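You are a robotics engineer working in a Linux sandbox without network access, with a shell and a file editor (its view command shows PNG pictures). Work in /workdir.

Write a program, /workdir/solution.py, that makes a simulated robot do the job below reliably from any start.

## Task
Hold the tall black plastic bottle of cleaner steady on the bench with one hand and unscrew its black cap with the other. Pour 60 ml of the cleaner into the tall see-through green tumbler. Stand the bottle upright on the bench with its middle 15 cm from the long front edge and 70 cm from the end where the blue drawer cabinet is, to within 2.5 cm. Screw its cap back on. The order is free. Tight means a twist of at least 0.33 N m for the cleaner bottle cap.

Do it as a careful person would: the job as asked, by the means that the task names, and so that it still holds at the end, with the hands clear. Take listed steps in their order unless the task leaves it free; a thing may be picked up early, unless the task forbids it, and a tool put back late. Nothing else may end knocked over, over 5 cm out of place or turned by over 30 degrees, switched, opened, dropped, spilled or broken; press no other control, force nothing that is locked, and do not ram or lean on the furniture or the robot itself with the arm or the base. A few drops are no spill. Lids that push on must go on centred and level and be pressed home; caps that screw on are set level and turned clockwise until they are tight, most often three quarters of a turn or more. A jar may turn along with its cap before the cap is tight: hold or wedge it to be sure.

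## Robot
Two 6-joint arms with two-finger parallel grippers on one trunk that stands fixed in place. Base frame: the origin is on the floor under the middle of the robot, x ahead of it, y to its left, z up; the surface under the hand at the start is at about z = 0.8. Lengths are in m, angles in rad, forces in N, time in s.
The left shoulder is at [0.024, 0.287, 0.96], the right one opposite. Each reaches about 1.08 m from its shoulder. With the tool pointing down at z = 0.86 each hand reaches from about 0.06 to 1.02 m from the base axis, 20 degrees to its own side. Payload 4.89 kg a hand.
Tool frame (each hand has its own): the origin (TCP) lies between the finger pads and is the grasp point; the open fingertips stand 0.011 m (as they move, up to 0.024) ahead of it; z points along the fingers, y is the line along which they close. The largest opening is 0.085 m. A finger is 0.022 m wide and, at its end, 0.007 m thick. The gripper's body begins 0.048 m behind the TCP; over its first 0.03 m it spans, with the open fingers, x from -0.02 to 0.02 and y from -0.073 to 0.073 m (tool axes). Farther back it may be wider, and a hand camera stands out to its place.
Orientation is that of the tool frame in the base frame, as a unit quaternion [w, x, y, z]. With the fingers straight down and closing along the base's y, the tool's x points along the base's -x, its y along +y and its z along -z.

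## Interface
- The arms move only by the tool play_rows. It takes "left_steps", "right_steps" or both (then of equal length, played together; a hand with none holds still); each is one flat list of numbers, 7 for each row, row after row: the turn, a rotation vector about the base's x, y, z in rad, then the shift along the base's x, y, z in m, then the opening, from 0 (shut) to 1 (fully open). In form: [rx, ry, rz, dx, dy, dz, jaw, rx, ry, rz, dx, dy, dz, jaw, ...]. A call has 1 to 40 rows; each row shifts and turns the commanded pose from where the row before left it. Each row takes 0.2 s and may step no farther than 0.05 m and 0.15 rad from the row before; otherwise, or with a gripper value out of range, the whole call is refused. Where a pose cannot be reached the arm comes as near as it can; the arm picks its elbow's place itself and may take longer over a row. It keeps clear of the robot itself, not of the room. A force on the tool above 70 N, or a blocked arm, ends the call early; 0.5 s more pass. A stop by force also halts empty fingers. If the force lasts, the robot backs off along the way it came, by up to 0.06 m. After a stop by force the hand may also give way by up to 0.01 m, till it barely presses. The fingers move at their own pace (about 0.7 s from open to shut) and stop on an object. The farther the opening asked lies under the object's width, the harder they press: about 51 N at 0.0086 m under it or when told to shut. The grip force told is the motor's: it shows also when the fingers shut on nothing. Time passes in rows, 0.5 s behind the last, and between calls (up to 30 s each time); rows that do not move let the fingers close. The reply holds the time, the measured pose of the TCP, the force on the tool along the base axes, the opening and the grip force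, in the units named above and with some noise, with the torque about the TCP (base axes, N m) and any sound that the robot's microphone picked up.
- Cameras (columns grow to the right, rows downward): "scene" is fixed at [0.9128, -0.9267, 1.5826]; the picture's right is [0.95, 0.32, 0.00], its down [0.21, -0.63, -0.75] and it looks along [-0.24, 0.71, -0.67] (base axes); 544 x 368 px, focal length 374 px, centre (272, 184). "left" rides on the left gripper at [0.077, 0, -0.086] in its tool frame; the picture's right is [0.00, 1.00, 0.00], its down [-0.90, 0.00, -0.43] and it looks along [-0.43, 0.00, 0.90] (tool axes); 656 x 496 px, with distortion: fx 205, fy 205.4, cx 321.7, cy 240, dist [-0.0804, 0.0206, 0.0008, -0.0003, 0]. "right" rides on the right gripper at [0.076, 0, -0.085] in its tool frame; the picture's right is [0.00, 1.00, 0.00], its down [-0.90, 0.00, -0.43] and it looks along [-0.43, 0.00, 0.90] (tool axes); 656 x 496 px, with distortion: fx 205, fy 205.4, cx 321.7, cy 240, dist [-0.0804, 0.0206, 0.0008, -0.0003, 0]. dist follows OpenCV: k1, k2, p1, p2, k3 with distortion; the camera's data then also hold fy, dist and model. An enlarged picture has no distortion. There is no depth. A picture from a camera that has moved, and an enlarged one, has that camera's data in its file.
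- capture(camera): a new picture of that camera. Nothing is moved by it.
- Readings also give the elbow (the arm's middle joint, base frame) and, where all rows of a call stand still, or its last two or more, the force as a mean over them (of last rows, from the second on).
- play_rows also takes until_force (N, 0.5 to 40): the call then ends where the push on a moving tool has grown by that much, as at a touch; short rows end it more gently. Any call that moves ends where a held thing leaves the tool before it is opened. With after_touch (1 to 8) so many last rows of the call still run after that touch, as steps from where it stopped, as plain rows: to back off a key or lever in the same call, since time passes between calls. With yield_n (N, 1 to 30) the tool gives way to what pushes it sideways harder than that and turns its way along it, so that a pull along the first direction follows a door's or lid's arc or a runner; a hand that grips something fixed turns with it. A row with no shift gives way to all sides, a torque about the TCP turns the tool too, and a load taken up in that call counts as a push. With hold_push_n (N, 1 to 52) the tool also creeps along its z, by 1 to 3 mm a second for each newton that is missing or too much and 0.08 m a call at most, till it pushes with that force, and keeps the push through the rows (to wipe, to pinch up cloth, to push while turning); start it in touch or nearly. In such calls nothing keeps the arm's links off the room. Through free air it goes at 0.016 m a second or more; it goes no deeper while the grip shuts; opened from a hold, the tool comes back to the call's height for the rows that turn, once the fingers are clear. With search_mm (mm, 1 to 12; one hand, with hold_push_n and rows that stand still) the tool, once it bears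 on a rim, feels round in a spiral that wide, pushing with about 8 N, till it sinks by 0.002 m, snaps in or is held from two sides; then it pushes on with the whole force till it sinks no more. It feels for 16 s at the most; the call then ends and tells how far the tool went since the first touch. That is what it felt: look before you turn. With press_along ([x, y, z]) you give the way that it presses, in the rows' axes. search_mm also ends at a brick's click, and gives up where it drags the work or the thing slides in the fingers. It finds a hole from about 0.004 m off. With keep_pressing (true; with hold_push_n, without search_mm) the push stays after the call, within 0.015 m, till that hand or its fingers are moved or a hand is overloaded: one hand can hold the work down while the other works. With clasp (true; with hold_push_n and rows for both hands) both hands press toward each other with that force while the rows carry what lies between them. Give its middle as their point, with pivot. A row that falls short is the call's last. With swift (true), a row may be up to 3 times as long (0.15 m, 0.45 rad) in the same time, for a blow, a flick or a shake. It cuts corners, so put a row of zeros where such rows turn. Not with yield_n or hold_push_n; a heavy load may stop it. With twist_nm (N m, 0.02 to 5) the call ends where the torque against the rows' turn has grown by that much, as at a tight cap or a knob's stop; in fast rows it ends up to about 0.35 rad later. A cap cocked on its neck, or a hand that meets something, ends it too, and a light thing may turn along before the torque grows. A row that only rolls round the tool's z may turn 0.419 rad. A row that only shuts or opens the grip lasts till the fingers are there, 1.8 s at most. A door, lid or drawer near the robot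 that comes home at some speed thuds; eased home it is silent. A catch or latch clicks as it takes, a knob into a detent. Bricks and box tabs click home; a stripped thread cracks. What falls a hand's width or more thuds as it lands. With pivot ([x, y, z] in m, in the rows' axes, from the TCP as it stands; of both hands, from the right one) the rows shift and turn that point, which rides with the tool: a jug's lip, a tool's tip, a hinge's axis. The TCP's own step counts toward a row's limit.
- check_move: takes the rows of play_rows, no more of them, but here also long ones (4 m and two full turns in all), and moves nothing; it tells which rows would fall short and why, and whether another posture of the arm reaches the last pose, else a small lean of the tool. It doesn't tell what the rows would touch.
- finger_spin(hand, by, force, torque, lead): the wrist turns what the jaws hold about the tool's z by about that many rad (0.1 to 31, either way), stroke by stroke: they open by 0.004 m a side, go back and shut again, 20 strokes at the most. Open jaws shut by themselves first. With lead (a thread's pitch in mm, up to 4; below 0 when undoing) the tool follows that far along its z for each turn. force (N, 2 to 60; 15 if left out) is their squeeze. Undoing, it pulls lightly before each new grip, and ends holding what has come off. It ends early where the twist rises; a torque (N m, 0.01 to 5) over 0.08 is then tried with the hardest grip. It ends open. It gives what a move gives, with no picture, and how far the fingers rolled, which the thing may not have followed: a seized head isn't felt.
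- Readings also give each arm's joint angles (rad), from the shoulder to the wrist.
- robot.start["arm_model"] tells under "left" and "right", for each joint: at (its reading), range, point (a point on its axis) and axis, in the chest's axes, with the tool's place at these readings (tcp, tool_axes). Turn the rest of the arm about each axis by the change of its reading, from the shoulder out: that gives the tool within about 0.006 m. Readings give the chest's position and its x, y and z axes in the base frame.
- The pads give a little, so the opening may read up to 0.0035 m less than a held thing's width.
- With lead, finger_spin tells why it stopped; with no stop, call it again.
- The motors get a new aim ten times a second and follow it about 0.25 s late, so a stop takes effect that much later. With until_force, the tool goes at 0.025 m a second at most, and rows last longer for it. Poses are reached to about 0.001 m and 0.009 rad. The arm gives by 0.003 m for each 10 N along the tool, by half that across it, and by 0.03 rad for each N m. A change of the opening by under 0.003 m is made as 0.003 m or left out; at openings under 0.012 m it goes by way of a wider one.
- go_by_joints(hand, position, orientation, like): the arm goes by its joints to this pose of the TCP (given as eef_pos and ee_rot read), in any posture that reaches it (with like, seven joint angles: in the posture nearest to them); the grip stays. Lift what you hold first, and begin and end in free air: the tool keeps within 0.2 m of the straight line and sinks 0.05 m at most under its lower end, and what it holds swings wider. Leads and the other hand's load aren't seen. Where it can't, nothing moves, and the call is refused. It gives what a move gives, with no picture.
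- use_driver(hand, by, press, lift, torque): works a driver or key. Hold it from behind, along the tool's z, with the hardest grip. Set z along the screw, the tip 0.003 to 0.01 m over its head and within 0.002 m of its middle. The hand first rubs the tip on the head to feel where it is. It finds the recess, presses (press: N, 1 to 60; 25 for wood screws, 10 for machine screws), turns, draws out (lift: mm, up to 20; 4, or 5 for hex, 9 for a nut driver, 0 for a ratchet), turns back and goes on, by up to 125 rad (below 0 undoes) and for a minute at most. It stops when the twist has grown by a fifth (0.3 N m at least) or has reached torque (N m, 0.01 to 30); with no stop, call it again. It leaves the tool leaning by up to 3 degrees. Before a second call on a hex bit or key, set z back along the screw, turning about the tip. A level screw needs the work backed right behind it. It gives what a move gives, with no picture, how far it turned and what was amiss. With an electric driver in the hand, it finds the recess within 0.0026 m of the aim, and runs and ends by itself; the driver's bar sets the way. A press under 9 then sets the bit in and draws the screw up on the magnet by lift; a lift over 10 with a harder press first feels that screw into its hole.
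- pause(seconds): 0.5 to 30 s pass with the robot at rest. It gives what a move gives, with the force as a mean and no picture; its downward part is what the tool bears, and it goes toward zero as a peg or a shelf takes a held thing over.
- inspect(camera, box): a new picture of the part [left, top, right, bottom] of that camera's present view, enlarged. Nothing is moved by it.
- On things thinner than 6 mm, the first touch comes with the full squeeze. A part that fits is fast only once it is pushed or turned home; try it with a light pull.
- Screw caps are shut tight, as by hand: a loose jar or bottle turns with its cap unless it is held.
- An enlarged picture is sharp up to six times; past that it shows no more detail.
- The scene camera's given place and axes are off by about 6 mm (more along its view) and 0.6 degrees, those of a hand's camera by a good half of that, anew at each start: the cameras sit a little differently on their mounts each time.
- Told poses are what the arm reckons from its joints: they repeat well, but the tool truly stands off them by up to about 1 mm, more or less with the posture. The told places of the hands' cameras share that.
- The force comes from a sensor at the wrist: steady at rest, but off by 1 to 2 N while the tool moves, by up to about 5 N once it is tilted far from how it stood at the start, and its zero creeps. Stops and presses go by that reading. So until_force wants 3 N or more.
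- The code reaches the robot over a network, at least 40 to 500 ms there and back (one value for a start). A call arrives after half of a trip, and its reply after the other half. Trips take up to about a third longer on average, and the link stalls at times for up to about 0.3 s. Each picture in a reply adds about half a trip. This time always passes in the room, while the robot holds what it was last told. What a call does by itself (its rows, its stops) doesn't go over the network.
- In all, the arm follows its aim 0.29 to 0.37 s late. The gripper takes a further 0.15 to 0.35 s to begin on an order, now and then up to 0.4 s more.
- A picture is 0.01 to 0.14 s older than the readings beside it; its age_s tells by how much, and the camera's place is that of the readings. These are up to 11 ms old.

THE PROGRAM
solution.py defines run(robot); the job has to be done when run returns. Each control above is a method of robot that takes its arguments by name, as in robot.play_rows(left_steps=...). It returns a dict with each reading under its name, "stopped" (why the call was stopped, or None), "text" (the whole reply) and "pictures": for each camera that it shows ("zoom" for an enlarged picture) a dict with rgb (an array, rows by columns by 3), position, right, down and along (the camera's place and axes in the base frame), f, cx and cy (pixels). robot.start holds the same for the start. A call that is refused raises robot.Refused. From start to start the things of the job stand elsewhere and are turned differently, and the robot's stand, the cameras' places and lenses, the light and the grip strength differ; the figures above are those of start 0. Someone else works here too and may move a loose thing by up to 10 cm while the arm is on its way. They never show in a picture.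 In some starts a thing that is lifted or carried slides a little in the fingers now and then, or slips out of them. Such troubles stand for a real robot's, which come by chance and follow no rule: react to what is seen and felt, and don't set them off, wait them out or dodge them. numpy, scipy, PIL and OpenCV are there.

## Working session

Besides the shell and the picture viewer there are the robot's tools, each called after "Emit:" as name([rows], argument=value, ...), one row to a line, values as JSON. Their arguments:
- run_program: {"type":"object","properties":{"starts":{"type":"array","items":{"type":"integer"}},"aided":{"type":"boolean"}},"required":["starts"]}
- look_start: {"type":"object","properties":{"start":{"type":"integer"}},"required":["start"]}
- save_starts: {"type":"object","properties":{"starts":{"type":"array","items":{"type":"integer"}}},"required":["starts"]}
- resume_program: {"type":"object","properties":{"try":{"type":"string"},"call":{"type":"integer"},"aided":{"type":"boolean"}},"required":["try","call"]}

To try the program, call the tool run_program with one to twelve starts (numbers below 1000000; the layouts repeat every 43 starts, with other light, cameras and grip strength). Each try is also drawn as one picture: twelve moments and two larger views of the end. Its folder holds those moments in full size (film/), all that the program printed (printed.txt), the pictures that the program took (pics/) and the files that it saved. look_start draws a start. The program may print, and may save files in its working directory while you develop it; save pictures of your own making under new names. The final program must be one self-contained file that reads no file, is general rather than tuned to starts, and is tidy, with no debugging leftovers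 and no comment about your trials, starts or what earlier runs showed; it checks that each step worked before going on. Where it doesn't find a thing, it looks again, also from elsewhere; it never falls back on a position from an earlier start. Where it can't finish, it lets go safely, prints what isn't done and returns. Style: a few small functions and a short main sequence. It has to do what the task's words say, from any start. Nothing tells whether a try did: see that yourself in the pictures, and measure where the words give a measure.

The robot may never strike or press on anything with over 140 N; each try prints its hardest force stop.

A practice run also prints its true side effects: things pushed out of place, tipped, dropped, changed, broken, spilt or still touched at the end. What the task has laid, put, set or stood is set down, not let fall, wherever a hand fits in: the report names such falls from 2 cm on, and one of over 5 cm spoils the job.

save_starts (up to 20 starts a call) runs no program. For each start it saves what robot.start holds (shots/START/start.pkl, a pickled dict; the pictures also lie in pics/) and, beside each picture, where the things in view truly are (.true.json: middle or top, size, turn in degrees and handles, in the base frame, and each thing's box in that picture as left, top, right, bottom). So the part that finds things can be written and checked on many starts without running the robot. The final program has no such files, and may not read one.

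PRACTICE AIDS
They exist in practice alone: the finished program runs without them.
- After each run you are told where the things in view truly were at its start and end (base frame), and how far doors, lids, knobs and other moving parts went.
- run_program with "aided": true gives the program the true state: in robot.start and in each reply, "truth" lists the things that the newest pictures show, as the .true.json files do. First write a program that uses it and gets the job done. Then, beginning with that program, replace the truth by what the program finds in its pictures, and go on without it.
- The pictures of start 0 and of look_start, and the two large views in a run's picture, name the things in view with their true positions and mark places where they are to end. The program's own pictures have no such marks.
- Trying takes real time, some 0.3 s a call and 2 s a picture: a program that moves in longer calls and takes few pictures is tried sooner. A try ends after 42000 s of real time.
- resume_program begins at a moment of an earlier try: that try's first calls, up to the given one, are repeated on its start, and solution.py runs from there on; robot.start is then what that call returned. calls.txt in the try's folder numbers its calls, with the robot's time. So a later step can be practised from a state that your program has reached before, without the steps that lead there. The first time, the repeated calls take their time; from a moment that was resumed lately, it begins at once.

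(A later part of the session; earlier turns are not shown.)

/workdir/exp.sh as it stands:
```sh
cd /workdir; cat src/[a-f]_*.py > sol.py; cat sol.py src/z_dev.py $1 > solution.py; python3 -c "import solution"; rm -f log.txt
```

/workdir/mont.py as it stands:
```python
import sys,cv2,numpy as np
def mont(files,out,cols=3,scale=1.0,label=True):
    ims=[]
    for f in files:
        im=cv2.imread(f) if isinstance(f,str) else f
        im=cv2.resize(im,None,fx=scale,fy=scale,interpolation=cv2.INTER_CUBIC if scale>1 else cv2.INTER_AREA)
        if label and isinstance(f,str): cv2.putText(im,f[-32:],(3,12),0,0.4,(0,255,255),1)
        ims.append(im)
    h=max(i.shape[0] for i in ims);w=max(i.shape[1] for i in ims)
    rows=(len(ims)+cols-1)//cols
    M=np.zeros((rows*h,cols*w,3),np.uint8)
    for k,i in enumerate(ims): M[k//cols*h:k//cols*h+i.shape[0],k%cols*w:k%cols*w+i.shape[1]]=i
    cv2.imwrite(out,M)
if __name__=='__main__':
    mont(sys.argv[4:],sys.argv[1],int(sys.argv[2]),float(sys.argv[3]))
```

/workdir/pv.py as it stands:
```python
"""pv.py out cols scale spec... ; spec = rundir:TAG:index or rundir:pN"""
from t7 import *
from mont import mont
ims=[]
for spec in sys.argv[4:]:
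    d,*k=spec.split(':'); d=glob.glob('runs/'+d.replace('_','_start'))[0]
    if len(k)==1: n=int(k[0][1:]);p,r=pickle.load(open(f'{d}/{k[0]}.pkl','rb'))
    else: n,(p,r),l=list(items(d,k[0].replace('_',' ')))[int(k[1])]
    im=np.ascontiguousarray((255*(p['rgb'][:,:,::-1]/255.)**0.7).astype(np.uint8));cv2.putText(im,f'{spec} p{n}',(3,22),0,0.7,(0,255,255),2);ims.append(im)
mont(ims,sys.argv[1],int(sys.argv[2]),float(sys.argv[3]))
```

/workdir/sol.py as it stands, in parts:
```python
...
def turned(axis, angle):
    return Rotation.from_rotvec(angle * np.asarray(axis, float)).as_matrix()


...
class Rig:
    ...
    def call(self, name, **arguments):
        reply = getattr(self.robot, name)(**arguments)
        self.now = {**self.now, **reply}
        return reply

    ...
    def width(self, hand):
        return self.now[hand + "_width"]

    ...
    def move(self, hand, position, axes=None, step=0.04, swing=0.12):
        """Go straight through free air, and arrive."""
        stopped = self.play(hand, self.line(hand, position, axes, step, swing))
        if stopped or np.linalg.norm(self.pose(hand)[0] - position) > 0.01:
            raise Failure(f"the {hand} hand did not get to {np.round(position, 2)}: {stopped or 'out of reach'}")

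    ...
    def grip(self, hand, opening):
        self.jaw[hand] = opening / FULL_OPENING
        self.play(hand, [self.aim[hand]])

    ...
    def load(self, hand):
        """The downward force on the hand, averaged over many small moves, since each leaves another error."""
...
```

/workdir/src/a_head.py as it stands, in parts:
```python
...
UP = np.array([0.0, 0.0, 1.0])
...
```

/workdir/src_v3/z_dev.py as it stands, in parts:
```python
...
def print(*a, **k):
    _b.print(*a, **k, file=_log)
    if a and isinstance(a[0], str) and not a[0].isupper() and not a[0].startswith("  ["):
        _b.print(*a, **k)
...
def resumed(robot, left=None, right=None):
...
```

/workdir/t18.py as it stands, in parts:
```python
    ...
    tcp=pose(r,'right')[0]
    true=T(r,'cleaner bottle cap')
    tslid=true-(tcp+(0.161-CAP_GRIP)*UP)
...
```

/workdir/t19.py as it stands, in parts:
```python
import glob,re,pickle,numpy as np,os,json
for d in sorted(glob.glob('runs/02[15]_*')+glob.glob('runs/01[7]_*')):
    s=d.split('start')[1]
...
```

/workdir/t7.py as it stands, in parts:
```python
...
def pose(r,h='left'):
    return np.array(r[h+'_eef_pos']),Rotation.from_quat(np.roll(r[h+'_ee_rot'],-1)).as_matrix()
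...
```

View /workdir/runs/029_start31/film.png

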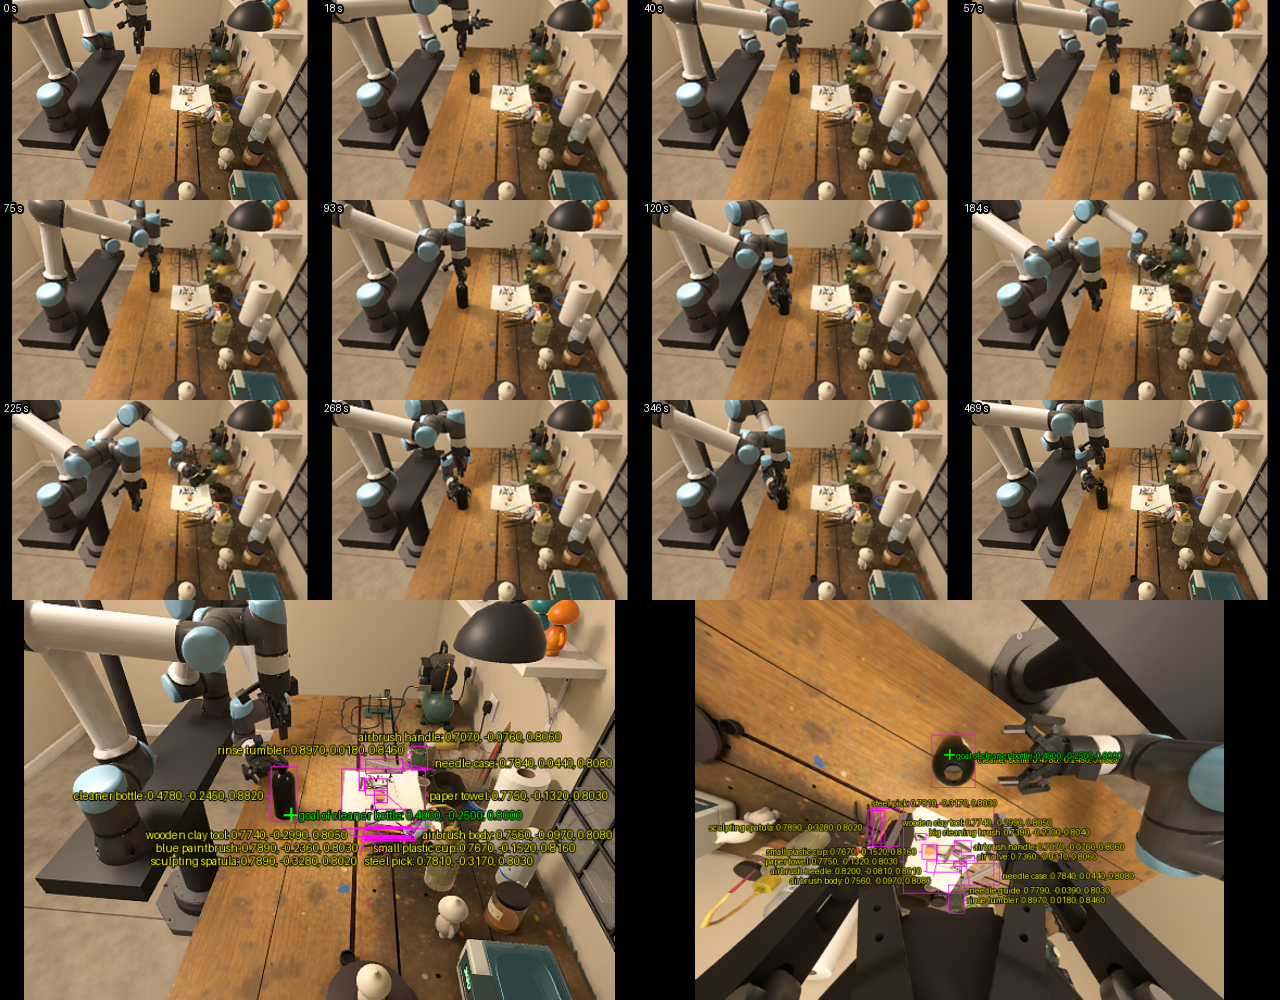

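```bash
cd /workdir && python3 pv.py v/a.png 3 0.8 029_31:HOLLOW:0 029_37:HOLLOW:0 029_28:HOLLOW:0 029_31:NECK:-1 029_37:NECK:-1 029_28:NECK:-1; python3 - <<'E'
import pickle
for s,n in ((31,146),(37,None),(28,None)):
    import glob,re
    L=open(f'runs/029_start{s}/log.txt').read()
    print(s,[l[:150] for l in L.splitlines() if l.startswith(('SPIN','SEATED','NECK','HOLLOW')) or 'sank' in l][-7:])
    for f in sorted(glob.glob(f'runs/029_start{s}/p*.pkl'),key=lambda s:int(re.search(r'p(\d+)\.pkl',s).group(1)))[12:]:
        p,r=pickle.load(open(f,'rb')); print(f[-8:-4],r['right_width'],end='; ')
    print()
E
```

```text
31 ['NECK [ 0.4768 -0.2505  0.9629] [-0.0019 -0.0026 -0.0021] 0.8073552', 'HOLLOW [ 0.0076  0.0049 -0.003 ] 0.42980486', 'SEATED [-0.0053  0.0032 -0.0017] [ 0.0076  0.0049 -0.003 ]', 'SPIN the twist at the wrist rose to the torque asked for 0.209 [ 0.4804 -0.2478  0.9776] 0.0391 0.0621', 'SPIN it turns too hard, or the strokes slip, at about 1.19 N m -3.054 [ 0.4793 -0.2478  0.9788] 0.0384 0.0616', 'SPIN None -11.519 [ 0.4777 -0.2449  0.9838] 0.04 0.0621', 'SPIN it turns too hard, or the strokes slip, at about 0.90 N m -3.84 [ 0.4785 -0.2447  0.9857] 0.0391 0.0616']
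/p52 0.0651; /p87 0.0649; /p89 0.0649; /p92 0.0649; p102 0.032; p103 0.032; p105 0.032; p106 0.032; p108 0.032; p109 0.032; p115 0.032; p118 0.032; p120 0.032; p121 0.032; p123 0.032; p124 0.032; p130 0.032; p138 0.0315; p141 0.0315; p145 0.0315; p146 0.0315; 
37 ['NECK [0.8444 0.0655 1.0017] [0.0015 0.0006 0.0031] 0.8997162', 'NECK [0.8433 0.0641 0.9575] [0.0016 0.0006 0.0032] 0.8989668', 'NECK [ 0.4298 -0.2008  0.9683] [-0.0019 -0.0034  0.0033] 0.78109074', 'HOLLOW [-0.0008 -0.0005  0.008 ] 0.43603858', '  [139 t=282.2 play_rows stopped: stopped in row 6 (right hand): it sank and bears again, or is held from two sides; the commanded pose is now the mea', 'SEATED [ 0.0017 -0.0025  0.0066] [-0.0008 -0.0005  0.008 ]', 'SPIN the twist at the wrist rose to the torque asked for 6.144 [ 0.433  -0.1992  0.9778] 0.0475 0.0624']
/p86 0.0648; /p96 0.0319; /p97 0.0319; /p99 0.0319; p100 0.0319; p102 0.0319; p103 0.0319; p109 0.0319; p111 0.0319; p112 0.0319; p114 0.0319; p115 0.0319; p121 0.0319; p128 0.0317; p131 0.0317; p135 0.0317; p136 0.0317; p149 0.0607; 
28 ['HOLLOW [0.0025 0.0016 0.001 ] 0.66348445', 'SEATED [-0.0057  0.002   0.0097] [0.0025 0.0016 0.001 ]', 'NECK [ 0.486  -0.2004  0.9662] [ 0.002  -0.0026  0.0012] 0.79572743', 'HOLLOW [0.0025 0.0016 0.001 ] 0.647032', '  [148 t=348.3 play_rows stopped: stopped in row 6 (right hand): it sank and bears again, or is held from two sides; the commanded pose is now the mea', 'SEATED [0.003  0.0001 0.0025] [0.0025 0.0016 0.001 ]', 'SPIN the twist at the wrist rose to the torque asked for 6.126 [ 0.4842 -0.1996  0.977 ] 0.0476 0.0616']
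/p85 0.0656; /p88 0.0656; /p98 0.0316; /p99 0.0316; p101 0.0316; p102 0.0316; p104 0.0316; p105 0.0316; p111 0.0316; p113 0.0316; p114 0.0316; p116 0.0316; p117 0.0316; p123 0.0316; p130 0.0316; p133 0.0316; p137 0.0316; p138 0.0316; p144 0.0316; p145 0.0316; p158 0.0596; 
```

View /workdir/v/a.png

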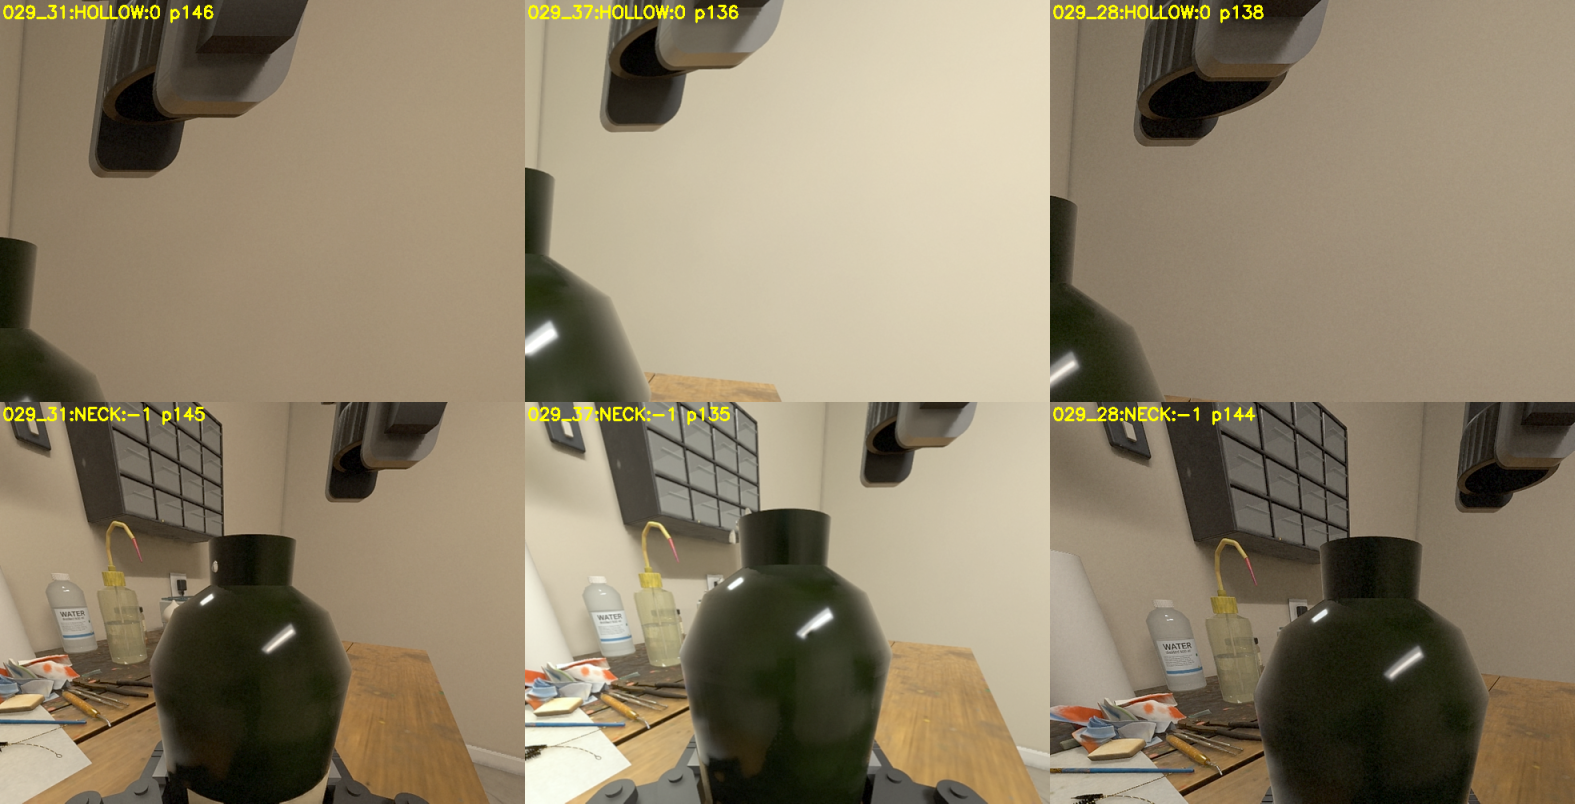

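```bash
cd /workdir && cat > t21.py <<'E'
from t7 import *
for d in sorted(glob.glob('runs/02[15]_*')+glob.glob('runs/01[7]_*')):
    fs=sorted(glob.glob(d+'/p*.pkl'),key=lambda s:int(re.search(r'p(\d+)\.pkl',s).group(1)))
    out=[]
    for f in fs:
        p,r=pickle.load(open(f,'rb'))
        if not 0.028<r['right_width']<0.036: continue
        t=[t for t in r.get('truth',[]) if t['name']=='cleaner bottle cap']
        if not t: continue
        here,ax=pose(r,'right'); rel=np.round(((np.array(t[0]['centre'])-here)@ax-[0,0,0.016])*1000).astype(int)[[0,2]].tolist()+[t[0]['tilt']]
        if not out or np.abs(np.subtract(rel,out[-1][1])).max()>1: out.append((f.split('/')[-1][:-4],rel))
    L=open(d+'/log.txt').read()
    print(d[5:],re.findall(r'SPIN.*? -\d\.\d+ \[.* (\S+) *\]',L)[:1],out)
E
python3 t21.py; grep -h -m1 "^SPIN" runs/029_*/log.txt
```

```text
017_start0 [] [('p85', [0, 1, 1])]
017_start3 [] [('p85', [-1, 0, 1])]
017_start4 [] [('p85', [1, -8, 1])]
017_start5 [] [('p85', [1, 1, 1])]
017_start6 [] [('p85', [0, 0, 1])]
017_start7 [] [('p85', [0, 0, 0])]
017_start8 [] [('p85', [-1, -1, 1])]
017_start9 [] [('p83', [-1, -2, 0])]
021_start10 ['0.9865'] [('p90', [0, 1, 1])]
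021_start11 ['0.9859'] [('p90', [0, 0, 0])]
021_start12 ['0.9886'] [('p90', [0, -2, 2])]
021_start13 ['0.9868'] [('p90', [0, 0, 0])]
021_start14 ['0.9878'] [('p88', [0, 0, 0])]
021_start15 ['0.9866'] [('p90', [0, 0, 0])]
021_start16 ['0.9883'] [('p90', [-1, -1, 1])]
021_start17 ['0.9874'] [('p96', [1, -2, 1])]
021_start18 ['0.9865'] [('p155', [-1, 0, 0])]
021_start19 ['0.9876'] [('p90', [0, -1, 2])]
021_start20 ['0.9864'] [('p90', [1, 1, 0])]
021_start21 ['0.9868'] [('p90', [0, -1, 0])]
025_start12 ['0.9868'] [('p96', [1, -1, 0]), ('p129', [0, -4, 1])]
025_start13 ['0.9881'] [('p96', [0, -2, 0])]
025_start16 ['0.9866'] [('p98', [0, -3, 0]), ('p143', [0, 2, 1])]
025_start21 ['0.9864'] [('p96', [1, 0, 0])]
025_start22 ['0.9867'] [('p96', [0, 0, 1])]
025_start23 ['0.9861'] [('p94', [0, -1, 1])]
025_start24 ['0.9866'] [('p140', [0, -1, 1])]
025_start25 ['0.9871'] [('p96', [1, 1, 1])]
SPIN it has come off its thread and is still held -8.727 [ 0.441  -0.1491  0.9866] 0.0325 0.0653
SPIN it has come off its thread and is still held -8.552 [ 0.4376 -0.2023  0.9865] 0.0324 0.0653
SPIN it has come off its thread and is still held -8.378 [ 0.4983 -0.2438  0.9864] 0.032 0.064
SPIN it has come off its thread and is still held -8.552 [ 0.4905 -0.1521  0.987 ] 0.0321 0.0624
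SPIN it has come off its thread and is still held -8.378 [ 0.4355 -0.2523  0.9865] 0.032 0.0649
SPIN it has come off its thread and is still held -8.378 [ 0.495  -0.2906  0.9859] 0.032 0.0649
SPIN it has come off its thread and is still held -8.552 [ 0.5369 -0.1472  0.9867] 0.0324 0.0648
SPIN it has come off its thread and is still held -8.552 [ 0.488  -0.1526  0.9873] 0.032 0.0653
SPIN it has come off its thread and is still held -8.552 [ 0.58   -0.1989  0.9866] 0.0324 0.0648
SPIN it has come off its thread and is still held -8.552 [ 0.5334 -0.2009  0.9868] 0.0325 0.0629
SPIN it has come off its thread and is still held -8.727 [ 0.548  -0.0844  0.9874] 0.0321 0.0648
SPIN it has come off its thread and is still held -8.552 [ 0.4367 -0.2005  0.9866] 0.0319 0.0624
```

```bash
cd /workdir && for s in 28 31 36 29; do echo "== $s"; grep -E "^(GOAL|SET|BOTTLE|SPIN|FOUND|ERROR)|stopped|SOUND" runs/029_start$s/log.txt | awk '/^SPIN/{print; exit} {print}' | cut -c1-130; done
```

```text
== 28
GOAL [ 0.4877 -0.202   0.8   ]
FOUND [ 0.4805 -0.0695  0.8   ] 0.57046574 [ 0.479 -0.067  0.8  ] 0.6392561
BOTTLE [ 0.4755 -0.0635  0.8   ] 0.5028706
BOTTLE [ 0.481 -0.067  0.8  ] 0.4846185
ERROR [-0.0002 -0.0035  0.    ]
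BOTTLE [ 0.4789 -0.0637  0.8   ] 0.45568955
BOTTLE [ 0.4789 -0.0652  0.8   ] 0.40087703
  [76 t=114.8 play_rows stopped: stopped in row 8 (right hand): the force on the tool changed by as much as was asked; the command
SET [ 0.4884 -0.2016  0.9769] 239.36935100237855
BOTTLE [ 0.4972 -0.242   0.8   ] 0.48536438
BOTTLE [ 0.4977 -0.2425  0.8   ] 0.52934355
BOTTLE [ 0.4977 -0.2425  0.8   ] 0.4879811
  [92 t=183.5 finger_spin stopped: it has come off its thread and is still held]
SPIN it has come off its thread and is still held -8.378 [ 0.4983 -0.2438  0.9864] 0.032 0.064
== 31
GOAL [ 0.4816 -0.251   0.8   ]
FOUND [ 0.5305 -0.085   0.8   ] 0.6440056 [ 0.5475 -0.0935  0.8   ] 0.50155294
FOUND [ 0.8705 -0.149   0.8   ] 0.21798234 [ 0.8755 -0.1055  0.8   ] 0.17877765
FOUND [ 0.8785 -0.387   0.8   ] 0.28550416 [ 0.893 -0.413  0.8  ] 0.1773267
FOUND [0.815 0.299 0.8  ] 0.1898982 [0.8575 0.3265 0.8   ] 0.17270672
FOUND [ 0.5475 -0.0935  0.8   ] 0.50155294 [ 0.53   -0.0855  0.8   ] 0.6592738
FOUND [ 0.9445 -0.1325  0.8   ] 0.25906765 [ 0.937  -0.1315  0.8   ] 0.2552933
FOUND [1.037  0.4185 0.8   ] 0.26112473 [0.9855 0.444  0.8   ] 0.16107306
FOUND [0.8575 0.3265 0.8   ] 0.17270672 [0.8605 0.3385 0.8   ] 0.20580697
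FOUND [ 0.53   -0.0855  0.8   ] 0.6592738 [ 0.5265 -0.0865  0.8   ] 0.5617724
BOTTLE [ 0.533 -0.081  0.8  ] 0.5254734
BOTTLE [ 0.532 -0.087  0.8  ] 0.59101
ERROR [ 0.0029 -0.0015  0.    ]
BOTTLE [ 0.5342 -0.0837  0.8   ] 0.6218981
BOTTLE [ 0.5347 -0.0832  0.8   ] 0.5905881
  [80 t=95.5 play_rows stopped: stopped in row 8 (right hand): the force on the tool changed by as much as was asked; the commande
SET [ 0.4821 -0.2516  0.9765] 243.19198097179748
BOTTLE [ 0.4966 -0.291   0.8   ] 0.53334945
BOTTLE [ 0.4951 -0.29    0.8   ] 0.6374374
BOTTLE [ 0.4951 -0.29    0.8   ] 0.6294787
  [96 t=159.9 finger_spin stopped: it has come off its thread and is still held]
SPIN it has come off its thread and is still held -8.378 [ 0.495  -0.2906  0.9859] 0.032 0.0649
== 36
GOAL [ 0.5332 -0.0483  0.8   ]
FOUND [0.582 0.087 0.8  ] 0.7644729 [0.583  0.0885 0.8   ] 0.66863567
BOTTLE [0.587 0.092 0.8  ] 0.49238345
BOTTLE [0.5845 0.0885 0.8   ] 0.52267367
ERROR [ 0.0023 -0.      0.    ]
BOTTLE [0.5869 0.0898 0.8   ] 0.4833627
BOTTLE [0.5849 0.0903 0.8   ] 0.4221637
  [74 t=119.2 play_rows stopped: stopped in row 8 (right hand): the force on the tool changed by as much as was asked; the command
SET [ 0.5334 -0.0475  0.9767] 194.77200135915731
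BOTTLE [ 0.5477 -0.0828  0.8   ] 0.5259448
BOTTLE [ 0.5477 -0.0833  0.8   ] 0.5682004
BOTTLE [ 0.5477 -0.0833  0.8   ] 0.5655661
  [90 t=189.3 finger_spin stopped: it has come off its thread and is still held]
SPIN it has come off its thread and is still held -8.727 [ 0.548  -0.0844  0.9874] 0.0321 0.0648
== 29
GOAL [ 0.4907 -0.1508  0.8   ]
FOUND [0.544  0.0025 0.8   ] 0.8067563 [0.546  0.0025 0.8   ] 0.7219387
BOTTLE [0.5425 0.001  0.8   ] 0.55048347
BOTTLE [0.5435 0.004  0.8   ] 0.60683346
ERROR [-0.0016  0.0005  0.    ]
BOTTLE [0.5424 0.0022 0.8   ] 0.6171805
BOTTLE [0.5419 0.0017 0.8   ] 0.5737078
  [76 t=88.9 play_rows stopped: stopped in row 8 (right hand): the force on the tool changed by as much as was asked; the commande
SET [ 0.492  -0.1505  0.9773] 203.69147128780156
BOTTLE [ 0.4912 -0.1518  0.8   ] 0.6331154
BOTTLE [ 0.4912 -0.1518  0.8   ] 0.60439944
  [90 t=151.2 finger_spin stopped: it has come off its thread and is still held]
SPIN it has come off its thread and is still held -8.552 [ 0.4905 -0.1521  0.987 ] 0.0321 0.0624
```

```bash
cd /workdir && cat > x6.py <<'E'

def state(rig,tag):
    r=rig.call("capture",camera="right"); here,ax=rig.pose("right")
    t={t['name']:t for t in r['truth']}
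    f=rig.call("pause",seconds=0.5)
    g=lambda n:((np.array(t[n]['centre'])-here)@ax*1000).round(1) if n in t else None
    print("s",tag,rig.width("right"),here[2],g('cleaner bottle cap'),g('cleaner bottle'),t['cleaner bottle']['yaw'],t['cleaner bottle']['tilt'],f["right_ft_force"],f["right_torque"])
def run(robot):
    rig=resumed(robot,right=0.0)
    state(rig,"set")
    here,ax=rig.aim["right"]
    rig.grip("right",0.038); state(rig,"open38")
    rig.move("right",here,ax@turned(UP,0.2),swing=0.05); state(rig,"rolled")
    rig.grip("right",0.065); state(rig,"open65")
    for k in range(1,5):
        rig.move("right",here+0.012*k*UP,ax@turned(UP,0.2-0.033*k),step=0.013); state(rig,f"up{k}")
E
sh exp.sh x6.py
```

```text
(no output)
```

Emit:
resume_program(try="029_start28", call=76, aided=true)

```text
start 28: the program ran to its end; ended at 144 s after 26 calls; force stops 0; side effects: none; picture: runs/030_start28/film.png
truly, at the start (base frame, m): cleaner bottle middle [0.48, -0.064, 0.882], turned 55.0 degrees; rinse tumbler middle [0.897, 0.069, 0.846], turned -90.0 degrees; front bench strip top [0.48, -0.1, 0.8], turned -90.0 degrees; cleaner bottle cap middle [0.48, -0.064, 0.962], turned 55.0 degrees
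truly, at the end (base frame, m): cleaner bottle middle [0.501, -0.248, 0.882], turned 57.0 degrees; rinse tumbler middle [0.897, 0.069, 0.846], turned -90.0 degrees; front bench strip top [0.48, -0.1, 0.8], turned -90.0 degrees; cleaner bottle cap middle [0.501, -0.248, 0.962], turned 57.0 degrees; spray trigger middle [0.775, 0.5, 0.897], slid to -0.0 (shut 0.0, open 0.003); whole airbrush middle [0.764, 0.5, 0.877], turned -90.0 degrees; air hose middle [0.745, 0.498, 0.813]; big cleaning brush middle [0.739, -0.18, 0.804], turned -4.0 degrees; small cleaning brush middle [0.724, -0.167, 0.803], turned -51.0 degrees; airbrush stand middle [0.775, 0.51, 0.846], turned -90.0 degrees; airbrush handle middle [0.707, -0.026, 0.806], turned -6.0 degrees; regulator knob middle [0.941, 0.45, 0.984], turned to 0.0 degrees (shut 0.0, open 280.0); small plastic cup middle [0.767, -0.102, 0.816], turned -90.0 degrees; wooden clay tool middle [0.774, -0.249, 0.805], turned -94.0 degrees; airbrush body middle [0.756, -0.047, 0.808], turned 101.0 degrees; steel pick middle [0.781, -0.267, 0.803], turned -85.0 degrees
truly, parts that move: turntable plate turns from 0 (shut) to 360 (open) degrees: 0 at the start, 0 to 0 on the way, 0 at the end; spray trigger slides from 0 (shut) to 3 (open) mm: -0 at the start, -0 to -0 on the way, -0 at the end; regulator knob turns from 0 (shut) to 280 (open) degrees: 0 at the start, 0 to 0 on the way, 0 at the end; compressor power key slides from 0 (shut) to 2 (open) mm: -0 at the start, -0 to -0 on the way, -0 at the end; drain lever turns from 0 (shut) to 90 (open) degrees: -0 at the start, -0 to -0 on the way, -0 at the end
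s set 0.032 0.977 [-0.9 -0.2 15. ] [-0.5 -0.9 94. ] 55.0 1 [-0.1, 0.6, -2.5] [-0.08, 0.0, 0.0]
s open38 0.0376 0.9766 [-0.  -3.2 14.6] [-0.5 -4.4 93.6] 57.0 1 [0.3, 0.2, -1.4] [-0.02, 0.05, -0.02]
s rolled 0.0376 0.9765 [ 2.8 -2.8 13.5] [ 1.1 -4.3 93.5] 56.0 2 [0.2, 0.0, -0.2] [-0.04, -0.03, 0.0]
s open65 0.0656 0.9762 [  3.2 -15.3  11.2] [  4.4 -29.7  89.3] 56.0 10 [-0.2, -0.4, -1.0] [0.06, -0.02, -0.01]
s up1 0.0656 0.989 [  6.9 -18.2  25. ] [  6.4 -30.3 103. ] 56.0 9 [0.5, -0.4, -0.1] [-0.01, 0.03, -0.02]
s up2 0.0656 1.001 [  7.7 -47.   39.1] [  7.5 -46.9 119.1] 57.0 0 [-0.1, 0.4, -0.5] [-0.06, -0.01, -0.03]
s up3 0.0656 1.0136 [  9.4 -46.9  51.7] [  9.2 -46.8 131.7] 57.0 0 [-0.5, 0.1, -0.3] [-0.01, -0.06, -0.02]
s up4 0.0656 1.0247 [ 11.  -46.9  62.7] [ 10.9 -46.9 142.7] 57.0 0 [0.3, -0.2, -0.6] [0.04, 0.05, -0.04]
```

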